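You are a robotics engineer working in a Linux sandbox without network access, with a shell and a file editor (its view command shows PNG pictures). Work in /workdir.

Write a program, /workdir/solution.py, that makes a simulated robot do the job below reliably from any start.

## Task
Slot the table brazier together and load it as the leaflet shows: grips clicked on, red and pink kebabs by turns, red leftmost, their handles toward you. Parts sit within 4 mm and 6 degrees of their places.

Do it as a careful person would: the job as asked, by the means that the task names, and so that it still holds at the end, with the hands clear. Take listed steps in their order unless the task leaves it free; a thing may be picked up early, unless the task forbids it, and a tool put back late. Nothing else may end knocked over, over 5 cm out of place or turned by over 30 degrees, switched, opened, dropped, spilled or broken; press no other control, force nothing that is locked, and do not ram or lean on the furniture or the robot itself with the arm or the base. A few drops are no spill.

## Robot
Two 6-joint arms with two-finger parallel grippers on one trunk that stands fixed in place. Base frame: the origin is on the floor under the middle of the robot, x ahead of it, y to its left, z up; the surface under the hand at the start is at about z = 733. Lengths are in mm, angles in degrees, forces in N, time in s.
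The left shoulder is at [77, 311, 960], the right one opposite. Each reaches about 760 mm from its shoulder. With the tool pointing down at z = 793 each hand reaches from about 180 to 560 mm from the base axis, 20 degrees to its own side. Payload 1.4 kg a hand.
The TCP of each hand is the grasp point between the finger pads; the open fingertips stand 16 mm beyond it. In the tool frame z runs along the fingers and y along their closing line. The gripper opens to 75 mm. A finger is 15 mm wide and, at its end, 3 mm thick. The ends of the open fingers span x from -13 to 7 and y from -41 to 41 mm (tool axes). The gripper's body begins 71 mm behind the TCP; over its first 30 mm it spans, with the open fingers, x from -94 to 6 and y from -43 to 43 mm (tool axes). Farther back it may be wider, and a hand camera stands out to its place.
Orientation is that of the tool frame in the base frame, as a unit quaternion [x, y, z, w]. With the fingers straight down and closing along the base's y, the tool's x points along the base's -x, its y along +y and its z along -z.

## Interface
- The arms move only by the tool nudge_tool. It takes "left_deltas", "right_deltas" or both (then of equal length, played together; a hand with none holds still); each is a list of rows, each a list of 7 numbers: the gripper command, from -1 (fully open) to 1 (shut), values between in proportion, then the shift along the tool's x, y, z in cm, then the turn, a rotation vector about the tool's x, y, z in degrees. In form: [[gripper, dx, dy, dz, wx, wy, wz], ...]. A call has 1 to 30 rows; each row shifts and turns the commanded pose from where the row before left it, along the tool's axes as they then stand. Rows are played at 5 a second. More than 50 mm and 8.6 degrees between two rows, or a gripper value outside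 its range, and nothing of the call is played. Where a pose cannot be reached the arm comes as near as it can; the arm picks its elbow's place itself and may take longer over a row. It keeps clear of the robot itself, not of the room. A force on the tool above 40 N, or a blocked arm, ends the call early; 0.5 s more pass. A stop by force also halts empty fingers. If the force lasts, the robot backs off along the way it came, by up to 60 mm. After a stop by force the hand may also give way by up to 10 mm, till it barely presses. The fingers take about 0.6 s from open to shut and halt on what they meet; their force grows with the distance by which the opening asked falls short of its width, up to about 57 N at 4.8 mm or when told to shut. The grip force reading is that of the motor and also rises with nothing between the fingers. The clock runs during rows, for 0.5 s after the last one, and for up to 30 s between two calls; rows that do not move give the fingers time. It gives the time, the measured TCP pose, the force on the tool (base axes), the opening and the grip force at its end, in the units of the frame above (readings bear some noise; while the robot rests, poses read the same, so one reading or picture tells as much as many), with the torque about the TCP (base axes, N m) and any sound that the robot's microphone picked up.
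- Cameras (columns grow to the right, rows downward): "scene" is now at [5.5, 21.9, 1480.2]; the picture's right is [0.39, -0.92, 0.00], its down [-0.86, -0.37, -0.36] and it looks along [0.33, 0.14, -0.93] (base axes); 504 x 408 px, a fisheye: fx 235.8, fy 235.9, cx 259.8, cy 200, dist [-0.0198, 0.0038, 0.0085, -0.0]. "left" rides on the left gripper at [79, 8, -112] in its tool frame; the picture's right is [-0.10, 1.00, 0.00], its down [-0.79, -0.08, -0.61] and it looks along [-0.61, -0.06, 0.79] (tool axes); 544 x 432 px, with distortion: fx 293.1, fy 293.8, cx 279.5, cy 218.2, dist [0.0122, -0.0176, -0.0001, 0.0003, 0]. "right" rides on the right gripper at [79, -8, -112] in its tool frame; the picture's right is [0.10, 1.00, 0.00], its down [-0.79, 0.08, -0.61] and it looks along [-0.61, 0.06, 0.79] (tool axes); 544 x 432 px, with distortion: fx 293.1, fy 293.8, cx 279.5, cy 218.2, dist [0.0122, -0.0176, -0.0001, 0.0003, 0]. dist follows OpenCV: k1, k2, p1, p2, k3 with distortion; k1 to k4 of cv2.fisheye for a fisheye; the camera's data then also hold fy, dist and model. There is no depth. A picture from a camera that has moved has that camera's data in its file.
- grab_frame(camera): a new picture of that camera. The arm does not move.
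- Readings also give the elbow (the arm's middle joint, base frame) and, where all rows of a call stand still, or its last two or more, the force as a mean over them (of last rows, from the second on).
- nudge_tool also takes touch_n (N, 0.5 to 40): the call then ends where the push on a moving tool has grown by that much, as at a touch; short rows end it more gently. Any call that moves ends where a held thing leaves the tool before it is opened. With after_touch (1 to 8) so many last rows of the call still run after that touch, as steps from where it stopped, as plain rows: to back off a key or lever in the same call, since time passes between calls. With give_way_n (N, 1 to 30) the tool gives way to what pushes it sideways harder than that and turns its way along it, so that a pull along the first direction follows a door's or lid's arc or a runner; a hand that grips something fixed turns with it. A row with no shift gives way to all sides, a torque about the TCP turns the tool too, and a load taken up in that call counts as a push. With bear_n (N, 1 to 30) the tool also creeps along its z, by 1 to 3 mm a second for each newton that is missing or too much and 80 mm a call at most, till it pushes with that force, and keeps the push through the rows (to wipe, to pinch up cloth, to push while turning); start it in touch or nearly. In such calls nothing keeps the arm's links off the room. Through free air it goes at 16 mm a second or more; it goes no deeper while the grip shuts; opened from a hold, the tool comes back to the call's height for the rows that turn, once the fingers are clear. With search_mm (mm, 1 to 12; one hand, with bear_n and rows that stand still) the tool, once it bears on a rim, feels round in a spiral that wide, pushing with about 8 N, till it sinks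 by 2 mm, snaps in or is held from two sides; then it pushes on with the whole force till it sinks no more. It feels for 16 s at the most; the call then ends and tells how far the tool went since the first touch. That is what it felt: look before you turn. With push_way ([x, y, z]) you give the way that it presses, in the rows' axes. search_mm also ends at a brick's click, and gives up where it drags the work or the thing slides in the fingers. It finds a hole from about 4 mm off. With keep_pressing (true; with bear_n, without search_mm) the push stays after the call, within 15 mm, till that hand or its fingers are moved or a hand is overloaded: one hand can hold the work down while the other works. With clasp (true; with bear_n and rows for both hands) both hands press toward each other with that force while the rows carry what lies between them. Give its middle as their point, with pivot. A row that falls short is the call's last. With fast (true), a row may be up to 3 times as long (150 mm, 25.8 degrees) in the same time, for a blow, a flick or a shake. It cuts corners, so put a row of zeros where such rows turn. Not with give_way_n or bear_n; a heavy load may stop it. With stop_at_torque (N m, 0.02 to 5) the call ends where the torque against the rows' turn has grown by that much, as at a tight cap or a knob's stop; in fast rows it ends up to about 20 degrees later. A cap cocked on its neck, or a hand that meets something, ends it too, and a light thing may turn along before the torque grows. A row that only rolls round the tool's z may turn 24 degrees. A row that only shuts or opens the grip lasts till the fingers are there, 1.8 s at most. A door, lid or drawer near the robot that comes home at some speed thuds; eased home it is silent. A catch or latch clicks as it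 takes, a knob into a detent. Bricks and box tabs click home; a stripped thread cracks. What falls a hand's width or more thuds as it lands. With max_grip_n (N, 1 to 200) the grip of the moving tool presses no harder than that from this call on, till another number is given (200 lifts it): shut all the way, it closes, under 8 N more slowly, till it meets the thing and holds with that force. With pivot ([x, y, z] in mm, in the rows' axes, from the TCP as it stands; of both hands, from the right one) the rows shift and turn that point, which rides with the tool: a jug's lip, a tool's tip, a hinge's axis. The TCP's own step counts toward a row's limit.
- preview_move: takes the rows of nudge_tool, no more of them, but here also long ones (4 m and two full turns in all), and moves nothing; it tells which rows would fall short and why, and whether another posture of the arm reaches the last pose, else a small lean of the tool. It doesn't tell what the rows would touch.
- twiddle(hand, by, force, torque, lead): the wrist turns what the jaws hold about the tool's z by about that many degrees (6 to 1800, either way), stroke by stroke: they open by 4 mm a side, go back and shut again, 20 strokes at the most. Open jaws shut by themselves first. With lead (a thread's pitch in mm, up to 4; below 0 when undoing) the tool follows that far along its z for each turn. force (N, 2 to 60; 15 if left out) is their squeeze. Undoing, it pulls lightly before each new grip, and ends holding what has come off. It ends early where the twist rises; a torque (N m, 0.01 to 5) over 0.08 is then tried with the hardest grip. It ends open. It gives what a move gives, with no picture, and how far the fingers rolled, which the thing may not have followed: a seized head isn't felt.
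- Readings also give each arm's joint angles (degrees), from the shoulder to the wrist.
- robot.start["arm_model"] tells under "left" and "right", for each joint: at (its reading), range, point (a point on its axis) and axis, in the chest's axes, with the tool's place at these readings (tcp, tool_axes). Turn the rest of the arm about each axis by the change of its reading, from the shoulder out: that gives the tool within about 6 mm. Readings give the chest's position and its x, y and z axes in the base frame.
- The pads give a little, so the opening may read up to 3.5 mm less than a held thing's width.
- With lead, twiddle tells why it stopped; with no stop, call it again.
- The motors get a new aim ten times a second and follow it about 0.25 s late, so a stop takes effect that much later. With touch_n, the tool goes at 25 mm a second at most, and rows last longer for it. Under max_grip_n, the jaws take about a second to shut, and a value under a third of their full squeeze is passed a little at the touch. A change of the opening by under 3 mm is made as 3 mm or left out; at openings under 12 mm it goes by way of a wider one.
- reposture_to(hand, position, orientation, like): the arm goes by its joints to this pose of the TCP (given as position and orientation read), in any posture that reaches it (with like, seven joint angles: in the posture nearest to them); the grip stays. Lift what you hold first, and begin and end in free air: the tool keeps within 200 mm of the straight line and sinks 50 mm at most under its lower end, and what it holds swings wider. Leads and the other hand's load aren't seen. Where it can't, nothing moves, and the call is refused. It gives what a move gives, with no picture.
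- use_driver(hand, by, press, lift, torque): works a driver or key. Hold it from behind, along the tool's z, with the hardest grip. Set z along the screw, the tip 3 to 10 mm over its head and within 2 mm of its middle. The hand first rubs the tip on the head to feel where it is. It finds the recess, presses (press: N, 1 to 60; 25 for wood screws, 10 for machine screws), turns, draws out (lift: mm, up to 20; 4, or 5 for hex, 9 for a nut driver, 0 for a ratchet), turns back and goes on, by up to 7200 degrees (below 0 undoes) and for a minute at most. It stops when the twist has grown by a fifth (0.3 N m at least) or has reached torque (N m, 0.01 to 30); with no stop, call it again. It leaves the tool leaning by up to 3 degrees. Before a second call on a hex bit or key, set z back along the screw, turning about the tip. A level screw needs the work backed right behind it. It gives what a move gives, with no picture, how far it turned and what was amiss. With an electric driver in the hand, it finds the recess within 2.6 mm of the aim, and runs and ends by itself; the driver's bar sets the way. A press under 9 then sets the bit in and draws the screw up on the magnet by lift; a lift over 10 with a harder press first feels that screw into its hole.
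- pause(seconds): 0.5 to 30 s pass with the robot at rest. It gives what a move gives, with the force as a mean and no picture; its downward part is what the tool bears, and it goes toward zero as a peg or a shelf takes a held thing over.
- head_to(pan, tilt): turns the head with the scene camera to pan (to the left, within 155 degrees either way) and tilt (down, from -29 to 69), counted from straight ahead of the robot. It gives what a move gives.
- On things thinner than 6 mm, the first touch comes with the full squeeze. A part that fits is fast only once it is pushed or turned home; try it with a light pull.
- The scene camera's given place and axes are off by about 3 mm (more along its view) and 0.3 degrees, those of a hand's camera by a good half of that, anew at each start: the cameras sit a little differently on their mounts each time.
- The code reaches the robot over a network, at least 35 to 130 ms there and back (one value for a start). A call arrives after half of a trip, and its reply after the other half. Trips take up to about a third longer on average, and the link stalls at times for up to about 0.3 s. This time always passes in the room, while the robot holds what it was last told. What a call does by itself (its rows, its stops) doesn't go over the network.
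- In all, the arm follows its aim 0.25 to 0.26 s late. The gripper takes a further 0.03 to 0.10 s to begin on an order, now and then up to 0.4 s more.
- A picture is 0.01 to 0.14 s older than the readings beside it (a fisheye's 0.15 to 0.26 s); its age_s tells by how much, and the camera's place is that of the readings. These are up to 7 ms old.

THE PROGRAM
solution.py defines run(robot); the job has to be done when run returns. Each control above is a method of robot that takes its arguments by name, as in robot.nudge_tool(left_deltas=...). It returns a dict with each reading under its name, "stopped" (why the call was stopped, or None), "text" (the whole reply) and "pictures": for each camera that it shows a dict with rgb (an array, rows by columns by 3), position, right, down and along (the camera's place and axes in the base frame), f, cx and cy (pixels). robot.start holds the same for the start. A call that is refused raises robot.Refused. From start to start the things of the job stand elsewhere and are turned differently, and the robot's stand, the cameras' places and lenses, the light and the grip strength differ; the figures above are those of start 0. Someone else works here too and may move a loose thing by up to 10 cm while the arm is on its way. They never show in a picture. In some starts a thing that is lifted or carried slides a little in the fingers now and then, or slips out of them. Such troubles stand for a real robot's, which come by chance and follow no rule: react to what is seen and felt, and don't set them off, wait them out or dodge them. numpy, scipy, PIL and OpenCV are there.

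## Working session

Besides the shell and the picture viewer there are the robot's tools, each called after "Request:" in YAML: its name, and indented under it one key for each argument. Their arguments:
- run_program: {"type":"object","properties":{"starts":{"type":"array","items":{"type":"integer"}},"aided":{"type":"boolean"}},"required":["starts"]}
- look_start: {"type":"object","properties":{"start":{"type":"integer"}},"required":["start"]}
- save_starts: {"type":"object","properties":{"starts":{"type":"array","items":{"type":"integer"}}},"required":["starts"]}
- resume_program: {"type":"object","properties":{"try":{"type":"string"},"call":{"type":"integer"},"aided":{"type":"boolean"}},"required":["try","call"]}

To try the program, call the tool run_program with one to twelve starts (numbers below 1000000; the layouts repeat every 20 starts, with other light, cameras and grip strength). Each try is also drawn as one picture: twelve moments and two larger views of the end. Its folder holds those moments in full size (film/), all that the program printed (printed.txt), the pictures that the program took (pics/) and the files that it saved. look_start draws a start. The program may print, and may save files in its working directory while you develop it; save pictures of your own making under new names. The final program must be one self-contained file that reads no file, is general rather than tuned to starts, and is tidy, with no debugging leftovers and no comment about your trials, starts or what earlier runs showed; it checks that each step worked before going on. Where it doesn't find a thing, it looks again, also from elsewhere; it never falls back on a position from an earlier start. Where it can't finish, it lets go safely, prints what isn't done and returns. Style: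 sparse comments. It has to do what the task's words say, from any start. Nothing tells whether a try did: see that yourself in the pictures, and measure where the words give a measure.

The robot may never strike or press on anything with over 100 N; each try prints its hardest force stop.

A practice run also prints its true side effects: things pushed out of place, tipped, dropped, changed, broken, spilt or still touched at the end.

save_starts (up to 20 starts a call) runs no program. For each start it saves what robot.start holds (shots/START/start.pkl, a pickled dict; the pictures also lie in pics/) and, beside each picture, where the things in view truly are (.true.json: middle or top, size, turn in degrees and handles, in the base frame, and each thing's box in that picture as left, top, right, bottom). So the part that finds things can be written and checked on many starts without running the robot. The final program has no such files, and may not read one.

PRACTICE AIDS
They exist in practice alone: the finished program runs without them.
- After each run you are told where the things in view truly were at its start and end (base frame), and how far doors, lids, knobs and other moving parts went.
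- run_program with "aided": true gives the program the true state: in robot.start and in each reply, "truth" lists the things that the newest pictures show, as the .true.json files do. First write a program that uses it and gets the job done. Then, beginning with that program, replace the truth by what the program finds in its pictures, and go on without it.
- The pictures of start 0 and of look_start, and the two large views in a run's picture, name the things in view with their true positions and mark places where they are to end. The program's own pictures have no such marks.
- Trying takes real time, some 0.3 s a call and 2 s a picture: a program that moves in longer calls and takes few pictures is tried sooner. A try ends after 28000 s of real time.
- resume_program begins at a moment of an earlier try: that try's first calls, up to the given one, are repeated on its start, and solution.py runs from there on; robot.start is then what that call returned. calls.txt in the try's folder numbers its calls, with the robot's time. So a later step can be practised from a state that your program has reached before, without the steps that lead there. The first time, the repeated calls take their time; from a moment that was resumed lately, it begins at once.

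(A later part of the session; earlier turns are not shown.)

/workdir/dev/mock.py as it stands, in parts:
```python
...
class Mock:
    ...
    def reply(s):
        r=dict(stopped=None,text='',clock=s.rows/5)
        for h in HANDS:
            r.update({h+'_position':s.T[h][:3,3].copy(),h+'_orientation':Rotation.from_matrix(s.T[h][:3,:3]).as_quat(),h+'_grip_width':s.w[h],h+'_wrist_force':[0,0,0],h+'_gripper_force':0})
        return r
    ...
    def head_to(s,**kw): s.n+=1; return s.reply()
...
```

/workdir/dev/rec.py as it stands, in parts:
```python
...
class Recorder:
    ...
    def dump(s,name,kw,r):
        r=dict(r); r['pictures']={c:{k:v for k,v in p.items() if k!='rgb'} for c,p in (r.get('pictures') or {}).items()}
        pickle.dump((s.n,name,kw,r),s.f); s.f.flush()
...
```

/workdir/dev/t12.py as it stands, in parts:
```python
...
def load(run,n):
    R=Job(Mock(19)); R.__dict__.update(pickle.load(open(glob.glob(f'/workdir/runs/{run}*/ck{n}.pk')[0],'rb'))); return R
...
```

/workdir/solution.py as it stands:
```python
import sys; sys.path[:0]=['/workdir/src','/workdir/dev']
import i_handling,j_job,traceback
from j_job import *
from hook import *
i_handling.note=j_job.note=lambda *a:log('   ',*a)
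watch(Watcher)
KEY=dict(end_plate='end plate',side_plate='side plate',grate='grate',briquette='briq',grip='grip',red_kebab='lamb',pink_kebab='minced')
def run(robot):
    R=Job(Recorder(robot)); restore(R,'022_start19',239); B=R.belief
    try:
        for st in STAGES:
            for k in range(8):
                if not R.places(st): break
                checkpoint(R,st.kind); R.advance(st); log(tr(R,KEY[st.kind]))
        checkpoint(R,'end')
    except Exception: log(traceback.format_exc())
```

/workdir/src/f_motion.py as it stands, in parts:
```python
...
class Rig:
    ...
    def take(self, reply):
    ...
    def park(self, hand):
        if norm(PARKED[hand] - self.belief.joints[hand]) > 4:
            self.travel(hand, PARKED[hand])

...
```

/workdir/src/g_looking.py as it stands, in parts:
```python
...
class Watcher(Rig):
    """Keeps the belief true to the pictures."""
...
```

```bash
cd /workdir; cat src/j_job.py dev/hook.py dev/rec.py dev/mock.py dev/t9.py dev/t12.py dev/show.py dev/ed.py
```

```text
from i_handling import *  # DEV


# ---------------------------------------------------------------- job

def stage(kind, spots, rise, entry, play, turns=(0, 180), snap=0.0):
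    """One picture of the leaflet. The spots are in the frame of the base, whose x points to the robot's left.
    A part comes in from `rise` above its spot, meets its guides at `entry` and is left with some `play`."""
    return SimpleNamespace(**locals())


def notches(xs):
    return [shift(x, 0, FLOOR + SIDE_RISE + NOTCH + 1) @ turn("z", -90) for x in xs]


STAGES = [
    stage("end_plate", [shift(x, 0, FLOOR) @ turn("z", 90) for x in (END_X, -END_X)], 55, 20,
          (0.6, 0.5, 0.6, 1, 0.2, 0.3)),
    stage("side_plate", [shift(0, y, FLOOR + SIDE_RISE) for y in (SIDE_Y, -SIDE_Y)], 88, 65,
          (0.7, 0.7, 0.6, 1, 0.2, 0.3)),
    stage("grate", [shift(0, 0, FLOOR + LEDGE)], 100, 70, (9, 9, 0.6, 0.2, 0.2, 9)),
    stage("briquette", [shift(x, 0, FLOOR + LEDGE + 19.6) for x in (68, -68)], 90, 8, (9, 9, 0.7, 2, 0.5, 9)),
    stage("grip", [shift(x, 0, FLOOR + TAB_TOP - 16) @ turn("z", 90) for x in (END_X, -END_X)], 50, 16,
          (1, 1, 1, 2, 1, 1), snap=5),
    stage("red_kebab", notches(NOTCHES[1::2]), 45, 8, (9, 1, 0.7, 3, 0.5, 0.7), (0,)),
    stage("pink_kebab", notches(NOTCHES[0::2]), 45, 8, (9, 1, 0.7, 3, 0.5, 0.7), (0,))]
PASSING = 6.0


def reach_cost(belief, bases):
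    """How awkward the far side plate, the hardest part to reach, is for each pose of the base."""
    choices = grasps("side_plate")
    seats = bases @ shift(0, -SIDE_Y * np.sign(heading(bases)), FLOOR + SIDE_RISE)
    tools = seats[:, None] @ choices.pose
    return np.min([awkwardness(belief, hand, tools, shift(z=STAGES[1].rise) @ tools) + choices.cost + extra
                   for hand, extra in (("left", 0), ("right", 1))], (0, 2))


def floor_room(belief, skip, points):
    """Distance of points on the table from the footprints of the things."""
    free = np.ones((800, 500), np.uint8)
    for name in belief.things:
        for corners, _ in belief.shape(name).solids * (name != skip):
            pixels = carry(belief.pose(name), corners)[:, :2] / 2 + (0, 400)
            cv2.fillConvexPoly(free, cv2.convexHull(pixels.round().astype(np.int32)), 0)
    signed = cv2.distanceTransform(free, cv2.DIST_L2, 5) - cv2.distanceTransform(1 - free, cv2.DIST_L2, 5)
    return 2 * sample(signed, points[..., :2] / 2 + (0, 400))


def plan_slide(belief):
    """Poses that slide the base past its neighbours till it lies across, with all its seats in reach."""
    start = belief.pose("base")
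    askew = abs(wrap(heading(start) - 90, 180))
    if askew < 18 and reach_cost(belief, start[None])[0] < 2.2:
        return []
    axes = span(120, 8), span(128, 8), span(110 if askew > 40 else 20 + 5 * round(askew / 5), 5)
    dx, dy, angle = grid(*axes)
    poses = shift(dx, dy) @ start @ turn("z", angle)
    ring = np.array(rounded(150, 102.5, 10))
    outline = np.vstack([np.linspace(a, b, int(norm(a - b) / 14) + 1, False) for a, b in zip(ring, np.roll(ring, 1, 0))])
    room = floor_room(belief, "base", carry(poses, np.c_[outline, 0 * outline[:, 0]])).min(1)
    crowding = np.minimum(np.exp((14 - room) / 5), 1e4)
    index = np.arange(len(poses)).reshape([len(axis) for axis in axes])
    edges = []
    for step in list(itertools.product((-1, 0, 1), repeat=3))[14:]:
        a, b = (index[tuple(slice(max(s * k, 0), n + min(s * k, 0)) for k, n in zip(step, index.shape))].ravel()
                for s in (1, -1))
        edges.append((norm(np.array(step) * (8, 8, 12)) * (1 + (crowding[a] + crowding[b]) / 4), a, b))
    weight, a, b = np.concatenate(edges, 1)
    graph = coo_matrix((weight, (a.astype(int), b.astype(int))), (len(poses),) * 2)
    cost, before = dijkstra(graph, False, len(poses) // 2, return_predecessors=True)
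    askew = np.abs(wrap(heading(poses) - 90, 180))
    cost += np.where(askew < 14, 60 * crowding + 2 * askew, np.inf)
    goals = np.argsort(cost + 4 * np.maximum(poses[:, 0, 3] - 510, 0))[:500]
    route = [goals[np.argmin(cost[goals] + 40 * reach_cost(belief, poses[goals]) ** 2)]]
    while before[route[-1]] >= 0:
        route.append(before[route[-1]])
    note("slide", poses[route[0]][:2, 3], heading(poses[route[0]]), room[route[::-1]].round())  # DEV
    return list(poses[route[-2::-1]])


class Job(Handler):
    """Works through the leaflet."""

    def __init__(self, robot):
        super().__init__(robot)
        self.placed = {}

    def slide_base(self, route):
        """Pinches the rim of the base and slides it along the first part of the route."""
        B, choices, route = self.belief, grasps("base"), route[:9]
        costs = np.array([[rate(B, hand, "base", T, choices) for T in [B.pose("base")] + route]
                          for hand in HANDS]).max(1) + choices.cost
        move = to_vector(inv(B.pose("base")) @ route[-1])
        push = unit(np.r_[move[:2], 130 * move[5] * DEG])
        costs += np.abs(130 * push[2] - choices.pose[:, 0, 3] * push[1] + choices.pose[:, 1, 3] * push[0]) / 50
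        if not np.isfinite(costs.min()):
            if len(route) == 1:
                raise Setback("no hold on the base")
            return self.slide_base(route[:len(route) // 2])
        k, best = np.unravel_index(costs.argmin(), costs.shape)
        hand, g = HANDS[k], choices[best]
        self.seize(hand, "base", g)
        local = inv(B.pose("base")) @ B.pose(hand)
        try:
            for T in route:
                if self.glide(hand, T @ local, 45):
                    raise Setback("the base is stuck")
            self.settle(hand, T @ local, 1.5, 5)
            note("slid", to_vector(inv(T) @ B.pose("base")), self.trim[hand])  # DEV
        finally:
            self.let_go(hand, "base")
            T = B.pose("base")
            B.put("base", "base", shift(*T[:2, 3], TABLE) @ turn("z", heading(T)), [5, 5, 0.4, 0.1, 0.1, 2.5])
        self.glide(hand, shift(z=60) @ B.pose(hand))
        self.confirm("base", hand, "scene")

    def places(self, stage):
        facing = turn("z", 0 if heading(self.belief.pose("base")) > 0 else 180)
        taken = [place.spot for place in self.placed.values()]
        return [SimpleNamespace(stage=stage, pose=facing @ spot @ turn("z", angle), spot=(stage.kind, k))
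                for k, spot in enumerate(stage.spots) for angle in stage.turns if (stage.kind, k) not in taken]

    def seat_costs(self, hand, name, places, choices, least=2.0):
        B = self.belief
        costs = np.full((len(places), len(choices)), np.inf)
        fit_for_it = choices.style != "ledge"
        for row, place in zip(costs, places):
            if fit_for_it.any():
                row[fit_for_it] = rate(B, hand, name, B.pose("base") @ place.pose, choices[fit_for_it],
                                       place.stage.rise, least)
        return costs

    def onward_costs(self, name, places):
        """For each hand and grasp: the cost of seating the thing, and of doing so or else passing it on."""
        choices = grasps(self.belief.things[name].kind)
        direct = {hand: self.seat_costs(hand, name, places, choices).min(0) for hand in HANDS}
        passed = {hand: np.where(choices.style == "ledge", np.inf, 2 * PASSING + direct[OTHER[hand]].min())
                  for hand in HANDS}
        return direct, {hand: np.minimum(direct[hand], passed[hand]) + choices.cost for hand in HANDS}

    def choose(self, kind, places):
        """The hand, thing and grasp that begin the easiest way to one of the places."""
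        B, options = self.belief, []
        names = [name for name in B.named(kind) if name not in self.placed]
        direct, onward = self.onward_costs(names[0], places)
        for name, hand in itertools.product(names, HANDS):
            choices = grasps_at(hand, kind, B.pose(name))
            first = rate(B, hand, name, B.pose(name), choices) + choices.cost
            options += [(cost + seat, True, hand, name, g) for cost, seat, g in zip(first, direct[hand], choices)]
            options += [(cost + PASSING, False, hand, name, g) for cost, g in zip(first, choices)]
        best, choice = np.inf, None
        for cost, final, hand, name, g in sorted(options, key=lambda option: option[0]):
            if not final and cost + onward[OTHER[hand]].min() < best:
                cost += taking_costs(hand, g.opening, inv(g.held), grasps(kind), onward[OTHER[hand]]).min()
            elif not final:
                continue
            if cost < best:
                best, choice = cost, (hand, name, g)
        if choice is None:
            raise Setback(f"no way to take the {kind} to its place")
        note("choose", choice[:2], choice[2].style, to_vector(choice[2].pose), round(best, 1))  # DEV
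        return choice

    def advance(self, stage):
        """Makes the next move of a stage: a pick, a pass or a put."""
        B, places = self.belief, self.places(stage)
        holding = [(hand, name) for hand in HANDS for name in B.held(hand)]
        if not holding:
            return self.pick(*self.choose(stage.kind, places))
        hand, name = holding[0]
        actual = np.array([self.grasp[hand]], GRASP).view(np.recarray)
        actual.pose[0] = inv(B.relative(name, hand)[0])
        costs = self.seat_costs(hand, name, places, actual, -0.5)[:, 0]
        if not np.isfinite(costs.min()):
            return self.hand_over(hand, name, grasps(stage.kind), self.onward_costs(name, places)[1][OTHER[hand]])
        place = places[costs.argmin()]
        note("put", name, hand, place.spot, costs.round(1))  # DEV
        self.put(hand, name, place)
        self.placed[name] = place
import sys,os,time,pickle; sys.path[:0]=['/workdir/src','/workdir/dev']
import d_vision, g_looking
from draw import *
from rec import Recorder
np.set_printoptions(precision=1,suppress=True,linewidth=170)
LOG=None; T0=time.time()
def log(*a):
    global LOG
    if LOG is None: LOG=open('dev.log','a')
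    print(*a,file=LOG,flush=True)
def truth_things(B,truth,sig=1.5,seed=0):
    cnt={}; rng=np.random.default_rng(seed)
    for t in truth:
        k,T=true_pose(t); sg=[sig,sig,.3,.1,.1,1]
        if 'plate' in k: sg=[sig,sig,.5,1,.3,1]
        if k in('grate','briquette','grip'): T[2,3]+=TABLE-carry(T,SHAPES[k].corners)[:,2].min()
        if t['tilt']>45: sg=[sig,.5,sig,.5,1,.5] if k=='grip' else [2,2,2,2,2,2]
        if 'kebab' in k:
            sg=[2,sig,.5,3,1,1]; T[2,3]=751.7
        cnt[k]=cnt.get(k,0)+1; n=k if k in('base','grate') else f'{k}{cnt[k]}'; B.put(n,k,T,sg)
        if k=='end_plate' and t['tilt'] in(98,99) and t['centre'][2]<=745: snap(B,n)
    sp=min(B.named('side_plate'),key=lambda n:B.pose(n)[0,3])
    B.put('rack','rack',shift(*B.pose(sp)[:2,3],TABLE)@turn('z',-90),[1]*6)
    kb=B.named('red_kebab','pink_kebab')
    B.put('tray','tray',shift(*np.mean([carry(B.pose(n),[[-35,0,0]])[0] for n in kb],0)[:2],TABLE)@turn('z',heading(B.pose(kb[0]))),[2,2,.3,.1,.1,1])
    B.fence=np.array([B.pose('tray')[1,3]-380,B.pose('rack')[1,3]+450])
def watch(cls):
    "logs each observation and keeps picture + belief"
    pic,obs=cls.picture,cls.observe
    def picture(s,c):
        s._view=pic(s,c); s._before=pickle.dumps(slim(s.belief)); return s._view
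    def observe(s,c,focus=(),*a,**k):
        r=obs(s,c,focus,*a,**k); n=s.robot.n
        txt=' '.join(f"{short(n_)}{'*' if n_ in focus else ''}:{f.seen:.0f}/{f.quality*100:.0f}/{f.step:.1f}" for n_,f in r.items())
        log(f'  [{n}] {c[0].upper()} {txt}')
        v=s._view; os.makedirs('obs',exist_ok=True)
        pickle.dump((c,dict(rgb=v.rgb.astype('u1'),f=v.focal[0],fy=v.focal[1],cx=v.centre[0],cy=v.centre[1],dist=v.dist,model='fish' if v.fisheye else ''),s._before,slim(s.belief),txt),open(f'obs/{n}.pk','wb'))
        return r
    cls.picture,cls.observe=picture,observe
def slim(B):
    import copy; B=copy.copy(B); return B
def short(n): return {'end_':'E','side':'S','grat':'G','briq':'Q','grip':'g','red_':'r','pink':'p','base':'B','tray':'T'}.get(n[:4],n)+(n[-1] if n[-1].isdigit() else '')
def checkpoint(R,tag=''):
    d={k:v for k,v in R.__dict__.items() if k not in('robot','_view','_before','reply')}
    pickle.dump(d,open(f'ck{R.robot.n}.pk','wb')); log(f'CHECKPOINT {R.robot.n} {tag} t={time.time()-T0:.0f}')
def restore(R,run,n):
    R.__dict__.update(pickle.load(open(f'/workdir/runs/{run}/ck{n}.pk','rb'))); R.robot.n=n; R.take(R.robot.start)
def state(R,h):
    r=R.reply; return f"lag{R.lag(h)} F{np.array(r[h+'_wrist_force'])} w{r[h+'_grip_width']} gf{r[h+'_gripper_force']} {r['stopped'] or ''}"
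def snap(B,name):
    T=B.pose(name); p=T[:3,3]
    W=shift(p[0],p[1],0)@turn('z',heading(T))@turn('x',99.0); W[2,3]+=TABLE-carry(W,B.shape(name).corners)[:,2].min()
    B.put(name,'end_plate',W,[.2]*6); B.loosen(name,[1.5,1.5,0,0,0,1],shift(*carry(W,[(0,0,62)])[0]))
def upgrade(R):
    B=R.belief
    if not hasattr(B,'pressing'): B.pressing=dict.fromkeys(HANDS,0.0)
def tr(R,key):
    return [(t['centre'],t['yaw'],t['tilt']) for t in R.robot.truth if key in t['name']]
import pickle,copy,os,time
class Recorder:
    "wraps the robot; logs calls and replies"
    def __init__(s,robot):
        s.r=robot; s.start=robot.start; s.Refused=robot.Refused; s.n=0; s.npic=0; s.f=open('log.pkl','ab'); s.truth=robot.start.get('truth')
        s.dump('start',{},robot.start)
    def dump(s,name,kw,r):
        r=dict(r); r['pictures']={c:{k:v for k,v in p.items() if k!='rgb'} for c,p in (r.get('pictures') or {}).items()}
        pickle.dump((s.n,name,kw,r),s.f); s.f.flush()
    def __getattr__(s,name):
        f=getattr(s.r,name)
        def g(**kw):
            s.n+=1; r=f(**kw); s.dump(name,kw,r)
            if r.get('truth') is not None: s.truth=r['truth']
            return r
        return g
def load(run):
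    out=[]
    with open(run+'/log.pkl','rb') as f:
        while True:
            try: out.append(pickle.load(f))
            except EOFError: return out
# kinematic stand-in for the robot: rows are played exactly, pictures are not looked at
from hook import *
import hook,re
def truths():
    D={}
    for l in open('/workdir/truths.txt'):
        if l.startswith('---'): cur=int(l.split()[1]); D[cur]=[]; continue
        m=re.match(r'\s+(.*?) \[(.*?)\] \[(.*?)\] (\S+) (\S+)',l)
        D[cur].append(dict(name=m[1],centre=eval(m[2]),size=eval(m[3]),yaw=float(m[4]),tilt=float(m[5])))
    return D
class Mock:
    Refused=RuntimeError
    def __init__(s,start):
        s.start=pickle.load(open(f'/workdir/shots/{start}/start.pkl','rb')); s.n=0; s.rows=0
        s.T={h:tool_of(s.start,h) for h in HANDS}; s.w={h:75. for h in HANDS}; s.width=lambda h:0
    def reply(s):
        r=dict(stopped=None,text='',clock=s.rows/5)
        for h in HANDS:
            r.update({h+'_position':s.T[h][:3,3].copy(),h+'_orientation':Rotation.from_matrix(s.T[h][:3,:3]).as_quat(),h+'_grip_width':s.w[h],h+'_wrist_force':[0,0,0],h+'_gripper_force':0})
        return r
    def nudge_tool(s,**kw):
        s.n+=1
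        for h in HANDS:
            for r in kw.get(h+'_deltas',[]):
                v=np.array(r[1:])*(10,10,10,1,1,1); assert norm(v[:3])<=50 and norm(v[3:])<=8.6,v
                s.T[h]=s.T[h]@from_vector(v); s.w[h]=max((1-r[0])*37.5,s.width(h)); s.rows+=1
        return s.reply()
    def head_to(s,**kw): s.n+=1; return s.reply()
    def pause(s,**kw): s.n+=1; return s.reply()
# whole job on the kinematic mock
from mock import *
import i_handling,j_job
from j_job import *
D=truths(); V='-v' in sys.argv
class Fake(Job):
    def observe(s,c,focus=(),extra=3): s.pics+=1; return {n:SimpleNamespace(ok=True,seen=99,quality=1,step=0) for n in focus}
    def close_on(s,hand,name,g):
        s.robot.w[hand]=g.width; s.asked[hand]=g.width; s.grasp[hand]=g; s.belief.put(name,s.belief.things[name].kind,inv(g.held),[.1]*6,hand); s.story+=hand[0].upper(); return True
    def lead(s,hand,j): return j*0
    def aim_camera(s,*a,**k): return False
    def let_go(s,hand,name,parent=None):
        Job.let_go(s,hand,name,parent)
        if parent: s.belief.things[name].local=s._place.pose; s.story+=f'{s._place.spot[1]} '
    def put(s,hand,name,place): s._place=place; Job.put(s,hand,name,place)
if V: i_handling.note=j_job.note=lambda *a:print('   ',*a) if a[0] in('choose','put') else None
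for s in [int(a) for a in sys.argv[1:] if a[0]!='-']:
    R=Fake(Mock(s)); B=R.belief; truth_things(B,D[s]); R.pics=0; R.story=''; t=time.time()
    try:
        for k in HANDS: R.park(k)
        for k in range(6):
            r=plan_slide(B)
            if not r: break
            R.slide_base(r)
        for st in STAGES:
            R.story+='| '; k=0
            while R.places(st):
                R.advance(st); k+=1; assert k<14,'loop'
    except Exception as e: R.story+=f' !!{e!r}'
    print(s,B.pose('base')[:2,3],R.story,f'calls {R.robot.n} pics {R.pics} {time.time()-t:.0f}s',flush=True)
from mock import *
from j_job import *
def load(run,n):
    R=Job(Mock(19)); R.__dict__.update(pickle.load(open(glob.glob(f'/workdir/runs/{run}*/ck{n}.pk')[0],'rb'))); return R
import glob
def why(B,h,name,T,G,rise=0,top=8):
    tools=T@G.pose; lifted=shift(z=np.maximum(headroom(B,name,T,tools),np.maximum(G.lift,rise)))@tools
    c=awkwardness(B,h,tools,lifted)+G.cost
    for k in np.argsort(c)[:top]:
        if np.isfinite(c[k]):
            pts=carry(np.array([tools[k],lifted[k]]),hand_shape(h,G.opening[k]).skin)
            d={n:distance_to(B,[n],pts).min().round(1) for n in B.things if n!=name}
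            print(h,k,c[k].round(1),G.pose[k][:3,3],G.pose[k][:3,2],'low',lowest(h,tools[k:k+1],G.opening[k:k+1]),{n:float(v) for n,v in d.items() if v<9},clearance(B,h,np.array([tools[k],lifted[k]]),G.opening[k],(name,OTHER[h]),{},12,12))
if __name__=='__main__':
    R=load('021',205); B=R.belief; name='briquette1'
    for h in HANDS:
        why(B,h,name,B.pose(name),grasps_at(h,'briquette',B.pose(name)),top=3)
        for p in R.places(STAGES[3]): why(B,h,name,B.pose('base')@p.pose,grasps('briquette'),90,4)
# show.py RUN n1 n2 ... [-s scale] [-c cols] [-b (prior)] [-r raw]
from draw import *
import pickle,sys,glob
a=sys.argv[1:]; opt=lambda k,d:(type(d)(a.pop(a.index(k)+1)),a.remove(k))[0] if k in a else d
sc=opt('-s',1.0); cols=opt('-c',3); crop=opt('-x',''); flags=[x for x in a if x[0]=='-']; a=[x for x in a if x[0]!='-']
run=sorted(glob.glob(f'/workdir/runs/*{a[0]}*'))[-1]; ims=[]
for n in a[1:]:
    c,p,b0,B,txt=pickle.load(open(f'{run}/obs/{n}.pk','rb'))
    if '-b' in flags: B=pickle.loads(b0)
    if '-r' in flags: B.things={'x':SimpleNamespace(kind='grip',parent=None,local=np.eye(4))}; B.renew(('x',),[1]*6)
    ims.append(overlay(B,View(c,p),list(B.things),scale=sc,text=f'{n} {txt}',crop=[int(x) for x in crop.split(',')] if crop else None))
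sheet(ims,min(cols,len(ims)),'/workdir/v/o.png')
import glob
def sub(f,a,b,n=1):
    f=glob.glob(f'/workdir/src/{f}_*.py')[0] if len(f)==1 else f
    s=open(f).read(); assert a in s,(f,a); open(f,'w').write(s.replace(a,b,n))
def between(f,a,b,new):
    "replaces from the start of a up to (not including) b"
    f=glob.glob(f'/workdir/src/{f}_*.py')[0] if len(f)==1 else f
    s=open(f).read(); i=s.index(a); j=s.index(b,i) if b else len(s); open(f,'w').write(s[:i]+new+s[j:])
```

```bash
cd /workdir; cat dev/draw.py; head -24 truths.txt; ls shots; ls runs; ls runs/009_start0 runs/010_start19; cat runs/023*/dev.log | tail -40
```

```text
import sys; sys.path.insert(0,'/workdir/src')
from d_vision import *
def overlay(belief,view,names=None,scale=2,gamma=.7,text='',crop=None):
    names=names or list(belief.things)+([view.camera] if view.camera in HANDS else [])
    im=cv2.resize(view.rgb[:,:,::-1],None,fx=scale,fy=scale,interpolation=cv2.INTER_CUBIC)
    im=(255*(np.clip(im,0,255)/255.)**gamma).astype('u1')
    E=visible_edges(belief,view,names)
    if E is not None:
        for p,c in zip(E.uv,E.contrast):
            cv2.circle(im,tuple(np.round(((p+.5)*scale-.5)*16).astype(int)),int(12+3*scale),(0,255,0) if norm(c) else (255,255,0),-1,cv2.LINE_AA,4)
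    if view.camera in HANDS: im=np.ascontiguousarray(im[::-1,::-1])
    if crop is not None: im=np.ascontiguousarray(im[int(crop[1]*scale):int(crop[3]*scale),int(crop[0]*scale):int(crop[2]*scale)])
    for i,t in enumerate(text.split('\n')): cv2.putText(im,t,(5,16+16*i),0,.5,(0,0,0),3); cv2.putText(im,t,(5,16+16*i),0,.5,(0,255,255),1)
    return im
def sheet(ims,cols,out):
    H=max(i.shape[0] for i in ims);W=max(i.shape[1] for i in ims)
    ims=[np.pad(i,((0,H-i.shape[0]),(0,W-i.shape[1]),(0,0))) for i in ims]
    while len(ims)%cols: ims.append(np.zeros_like(ims[0]))
    cv2.imwrite(out,np.vstack([np.hstack(ims[i:i+cols]) for i in range(0,len(ims),cols)]))
def tool_of(d,h):
    T=shift(*d[h+'_position']); T[:3,:3]=Rotation.from_quat(d[h+'_orientation']).as_matrix(); return T
def feed(B,d):
    for h in HANDS: B.read(h,tool_of(d,h),d[h+'_grip_width'])
def mounts(B,d):
    for c,p in d['pictures'].items():
        C=frame(p['right'],p['down'],p['along'],p['position']); U,_,V=np.linalg.svd(C[:3,:3]); C[:3,:3]=U@V
        if c in HANDS:
            C=inv(tool_of(d,c))@C; C[:3,3]=CAMERA_PLACE[c]
        B.mounts[c]=C
KIND={'brazier base':'base','brazier end plate':'end_plate','notched side plate':'side_plate','coal grate':'grate','charcoal briquette':'briquette','wooden carrying grip':'grip','lamb cube kebab':'red_kebab','minced kebab':'pink_kebab'}
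def true_pose(t):
    k=KIND[t['name']]; T=shift(*t['centre'])@turn('z',t['yaw'])@turn('x',t['tilt'])
    if 'kebab' in k: T=T@turn('z',90)
    return k,T@shift(*-SHAPES[k].middle)
--- 0 [258.8, 463.4, 995.6] [351.5, -180.2, 951.1] [23.1, 68.8] [0.0, -0.1, 960.1] [   5.5   21.9 1480.2]
   brazier base [517.0, 102.0, 747.0] [300.0, 205.0, 29.0] -98.0 0 [733.0, 762.0] 
   brazier end plate [605.0, 430.0, 801.0] [180.0, 32.0, 125.0] -90.0 0 [739.0, 864.0] 
   brazier end plate [729.0, 313.0, 762.0] [180.0, 32.0, 125.0] 85.0 64 [720.0, 804.0] 
   charcoal briquette [309.0, 244.0, 749.0] [86.0, 36.0, 31.0] 134.0 0 [733.0, 764.0] 
   charcoal briquette [319.0, -65.0, 749.0] [86.0, 36.0, 31.0] 107.0 0 [733.0, 764.0] 
   coal grate [313.0, 433.0, 749.0] [229.0, 118.0, 32.0] 81.0 0 [733.0, 765.0] 
   lamb cube kebab [522.0, -347.0, 751.0] [28.0, 250.0, 28.0] -100.0 0 [737.0, 765.0] 
   lamb cube kebab [547.0, -208.0, 751.0] [28.0, 250.0, 28.0] -100.0 0 [737.0, 765.0] 
   lamb cube kebab [556.0, -162.0, 751.0] [28.0, 250.0, 28.0] -100.0 0 [737.0, 765.0] 
   minced kebab [513.0, -393.0, 751.0] [28.0, 250.0, 28.0] -100.0 0 [737.0, 765.0] 
   minced kebab [530.0, -301.0, 751.0] [28.0, 250.0, 28.0] -100.0 0 [737.0, 765.0] 
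   minced kebab [539.0, -255.0, 751.0] [28.0, 250.0, 28.0] -100.0 0 [737.0, 765.0] 
   notched side plate [440.0, 430.0, 776.0] [280.0, 3.0, 75.0] -90.0 0 [739.0, 814.0] 
   notched side plate [495.0, 430.0, 776.0] [280.0, 3.0, 75.0] -90.0 0 [739.0, 814.0] 
   wooden carrying grip [310.0, -246.0, 739.0] [60.0, 13.0, 26.0] 115.0 90 [733.0, 746.0] 
   wooden carrying grip [314.0, -158.0, 739.0] [60.0, 13.0, 26.0] 44.0 90 [733.0, 746.0] 
--- 1 [272.3, 26.5, 952.3] [203.1, -518.1, 987.2] [-4.6, 68.8] [-0.0, 0.1, 960.1] [   9.7   -4.5 1480.1]
   brazier base [561.0, -34.0, 747.0] [300.0, 205.0, 29.0] 95.0 0 [733.0, 762.0] 
   brazier end plate [550.0, 280.0, 801.0] [180.0, 32.0, 125.0] -90.0 0 [739.0, 864.0] 
   brazier end plate [642.0, 371.0, 745.0] [180.0, 32.0, 125.0] -62.0 98 [721.0, 769.0] 
   charcoal briquette [283.0, -157.0, 749.0] [86.0, 36.0, 31.0] -166.0 0 [733.0, 764.0] 
   charcoal briquette [336.0, -72.0, 749.0] [86.0, 36.0, 31.0] 138.0 0 [733.0, 764.0] 
   coal grate [350.0, 221.0, 749.0] [229.0, 118.0, 32.0] -89.0 0 [733.0, 765.0] 
0
1
10
1000
1001
11
12
13
14
15
16
17
18
19
2
20
21
22
23
3
36
37
4
5
50017
6
7
8
9
002_start1
003_start14
004_start14
005_start14
007_start14
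008_start18
008_start2
008_start9
009_start0
009_start1
009_start2
009_start3
009_start4
009_start5
009_start6
009_start7
009_start8
009_start9
010_start14
010_start19
011_start19
012_start19
013_start19
014_start19
015_start19
016_start19
017_start19
018_start19
019_start19
020_start19
021_start19
022_start19
023_start19
runs/009_start0:
calls.txt
film
film.png
pics
printed.txt
scene.pkl
solution.py

runs/010_start19:
calls.txt
ck5.pk
dev.log
film
film.png
log.pkl
obs
pics
printed.txt
scene.pkl
solution.py
  [296] R p1:27/85/2.9 r2:22/89/0.7 p2:23/63/1.0 r3*:24/94/0.6
    at grasp [0.  0.4 0.2]
    closed 12.1 [-0.7  0.2 -0.5 -0.2 -0.1 -0.1]
  [302] R p1:29/79/2.3 p2:25/73/1.0 r2:24/85/1.1 r3*:15/72/1.4
    in hand 12.1 [-2.8 -0.3  3.   1.1 -4.   0.2]
[([504.0, -218.0, 751.0], -84.0, 0), ([509.0, -265.0, 751.0], -84.0, 0), ([522.0, -406.0, 790.0], -85.0, 1)]
CHECKPOINT 302 red_kebab t=148
    put red_kebab3 right ('red_kebab', 0) [0.4 inf inf]
  [304] R S1:54/89/1.7 r1:20/58/0.5 E1:16/98/1.2 r3*:15/68/1.2 B*:18/90/1.3
    blind [-0.2 -0.4 16.1 -0.   0.2 -0.2]
  [307] L S1:35/87/1.5 E2:11/90/1.1 p2:10/80/0.1 r3*:23/80/2.9 B*:4/77/0.2
  [308] R S1:52/83/1.4 g1:16/94/0.8 r1:16/66/0.5 r3*:15/69/0.8 B*:18/90/1.3
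    mouth [-3.3  0.5  9.4 -0.2  4.9  0.4] [0.3 0.5 0.5 0.7 0.3 0.2]
    down -3 [-0.  -1.3 -1.7 -0.1  0.1 -0.2] [ 0.2 -1.   1.5]
  [314] L S1:35/91/0.4 E2:10/89/0.4 r1:11/78/0.2 r3*:24/86/1.1
    placed [-0.3 -0.3 -0.7 -0.5  0.2 -0.1]
[([504.0, -218.0, 751.0], -84.0, 0), ([509.0, -265.0, 751.0], -84.0, 0), ([481.0, -2.0, 839.0], -85.0, 0)]
CHECKPOINT 314 red_kebab t=173
    choose ('right', 'red_kebab2') flat [-115.     0.    10.6    0.   164.     0. ] 2.2
  [318] R p3:29/82/0.5 p1:24/61/0.6 T:16/78/0.5 r2*:24/92/0.9
    at grasp [ 0.4  0.7 -0.7]
    closed 12.5 [ 0.2 -0.4 -1.  -0.  -0.1  0.3]
  [323] R p3:31/85/1.3 p1:28/72/0.4 T:18/71/0.3 r2*:15/78/2.4
    in hand 12.5 [-2.7  0.1  7.4  0.1 -9.   1.3]
[([504.0, -218.0, 751.0], -84.0, 0), ([509.0, -263.0, 790.0], -84.0, 1), ([481.0, -2.0, 839.0], -85.0, 0)]
CHECKPOINT 323 red_kebab t=185
Traceback (most recent call last):
  File "solution.py", line 14, in run
    checkpoint(R,st.kind); R.advance(st); log(tr(R,KEY[st.kind]))
                           ~~~~~~~~~^^^^
  File "/workdir/src/j_job.py", line 176, in advance
    return self.hand_over(hand, name, grasps(stage.kind), self.onward_costs(name, places)[1][OTHER[hand]])
           ~~~~~~~~~~~~~~^^^^^^^^^^^^^^^^^^^^^^^^^^^^^^^^^^^^^^^^^^^^^^^^^^^^^^^^^^^^^^^^^^^^^^^^^^^^^^^^^
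  File "/workdir/src/i_handling.py", line 119, in hand_over
    T, g = self.meeting(giver, name, choices, costs)
           ~~~~~~~~~~~~^^^^^^^^^^^^^^^^^^^^^^^^^^^^^
  File "/workdir/src/i_handling.py", line 115, in meeting
    raise Setback(f"no way to pass the {name} over")
f_motion.Setback: no way to pass the red_kebab2 over
```

View /workdir/start0/pics/000_scene.png

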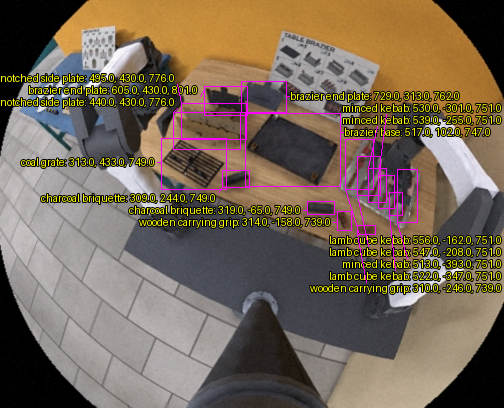

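```bash
cd /workdir; cat runs/009_start0/solution.py; cat runs/010_start19/solution.py | head -40; cat dev/col.py; cat dev/top.py; python3 -c "
import pickle
d=pickle.load(open('runs/009_start0/scene.pkl','rb')); print(type(d), len(d)); print([type(x) for x in d] if not isinstance(d,dict) else d.keys())
"; cat runs/009_start7/printed.txt | tail -5
```

```text
import sys; sys.path[:0]=['/workdir/src','/workdir/dev']
from f_motion import *
import pickle
def run(robot):
    R=Rig(robot)
    for h in HANDS: R.go(h,PARKED[h])
    R.take(robot.head_to(pan=0,tilt=58))
    p=robot.grab_frame(camera='scene')
    pickle.dump((p['pictures']['scene'],{k:v for k,v in R.reply.items() if k!='pictures'},p.get('truth'),robot.start['truth']),open('scene.pkl','wb'))
import sys; sys.path[:0]=['/workdir/src','/workdir/dev']
from h_grasps import *
from hook import *
watch(Watcher)
def run(robot):
    R=Watcher(Recorder(robot)); B=R.belief
    tr=robot.start['truth']
    for h in HANDS: R.park(h)
    R.take(R.robot.head_to(pan=0,tilt=58))
    p=R.robot.grab_frame(camera='scene'); R.mount('scene',p['pictures']['scene'])
    pickle.dump((p['pictures']['scene'],{k:v for k,v in R.reply.items() if k!='pictures'},p.get('truth'),tr),open('scene.pkl','wb'))
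    truth_things(B,tr)
    R.observe('scene',extra=20)
    for h in HANDS:
        R.calibrate(h); log(h,*[B.value(h,p) for p in ARM_ERRORS],state(R,h))
    checkpoint(R,'calibrated')
from bench import *
G=collections.defaultdict(list); Dn=collections.defaultdict(list)
for s,i,B,v,n,E,g,a in cases():
    def step(o,w=2): return (sample(v.log,E.uv+(o+w)*E.across)-sample(v.log,E.uv+(o-w)*E.across))@TO_COLOUR
    st=step(0); d=np.stack([step(o) for o in(-7,-5,5,7)],1)
    for c,x,y in zip(E.contrast@TO_COLOUR,st,d):
        k=(B.things[n].kind.replace('red_','').replace('pink_',''),tuple(c.round(2).tolist())); G[k].append(x); Dn[k]+=list(y)
for k in sorted(G):
    if len(G[k])<150: continue
    x=np.array(G[k]); d=np.array(Dn[k]); m=np.median(x,0); d=d[norm(d)<np.percentile(norm(d),90)]; S=d.T@d/len(d); w=np.linalg.solve(S,m)
    print(k,len(x),'step',m,'abs',np.median(abs(x),0),'noise',np.sqrt(np.diag(S)).round(3),'lda',unit(w))
"top.py start cx cy half z : median top view on a plane"
from zoom import *
def top(s,X):
    L=[]
    for _,i,B,v in refviews((s,)):
        C=B.pose(v.key); Xc=(X-C[:3,3])@C[:3,:3]; uv=v.project(Xc); ok=v.inside(uv)&(Xc[...,2]>0)&(norm(Xc)<480)
        if ok.mean()<.05: continue
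        k=(slice(None,None,8),slice(None,None,8)); P=X[k].reshape(-1,3)
        en,_,S=cast(B,v.camera,C[:3,3],P,grow=6); free=(en.min(1)>.98).reshape(X[k].shape[:2])
        ok&=cv2.resize(free.astype('f4'),X.shape[1::-1])>.99
        im=sample(v.rgb,uv); im[~ok]=np.nan; L.append(im)
    return (255*(np.nan_to_num(np.nanmedian(L,0))/255)**.7).astype('u1')[...,::-1].copy()
if __name__=='__main__':
    import warnings; warnings.simplefilter('ignore')
    ims=[]
    for s,z in ((2,6),(9,6),(9,21)):
        B,_=setup(s); T=B.pose('rack'); gx,gy=np.meshgrid(np.arange(-90,90,.3),np.arange(220,-60,-.3)); im=top(s,carry(T,np.stack([gx,gy,gx*0+z],-1)))
        for a in range(-80,90,20):
            cv2.putText(im,str(a),(int((a+90)/.3)-8,12),0,.4,(0,255,255),1)
            for b in range(-40,220,20): cv2.circle(im,(int((a+90)/.3),int((220-b)/.3)),1,(0,255,0),-1); cv2.putText(im,str(b),(2,int((220-b)/.3)+4),0,.4,(0,255,255),1)
        ims.append(im)
    sheet(ims,3,'/workdir/v/o.png')
<class 'tuple'> 4
[<class 'dict'>, <class 'dict'>, <class 'list'>, <class 'list'>]
    for h in HANDS: R.go(h,PARKED[h])
                    ~~~~^^^^^^^^^^^^^
  File "/workdir/src/f_motion.py", line 189, in go
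    raise Setback("the move was stopped")
f_motion.Setback: the move was stopped
```

```bash
cd /workdir; cp solution.py dev/driver_resume.py; cat > solution.py <<'EOF'
import sys; sys.path[:0]=['/workdir/src','/workdir/dev']
from h_grasps import *
from hook import *
def run(robot):
    R=Watcher(Recorder(robot)); B=R.belief
    tr=robot.start['truth']
    for h in HANDS: R.park(h)
    R.take(R.robot.head_to(pan=0,tilt=58))
    p=R.robot.grab_frame(camera='scene')
    pickle.dump((p['pictures']['scene'],{k:v for k,v in R.reply.items() if k!='pictures'},p.get('truth'),tr),open('scene.pkl','wb'))
EOF
cat runs/009_start7/calls.txt | cut -c1-200 | tail -5
```

```text
1 3.0 s nudge_tool
2 5.5 s nudge_tool
```

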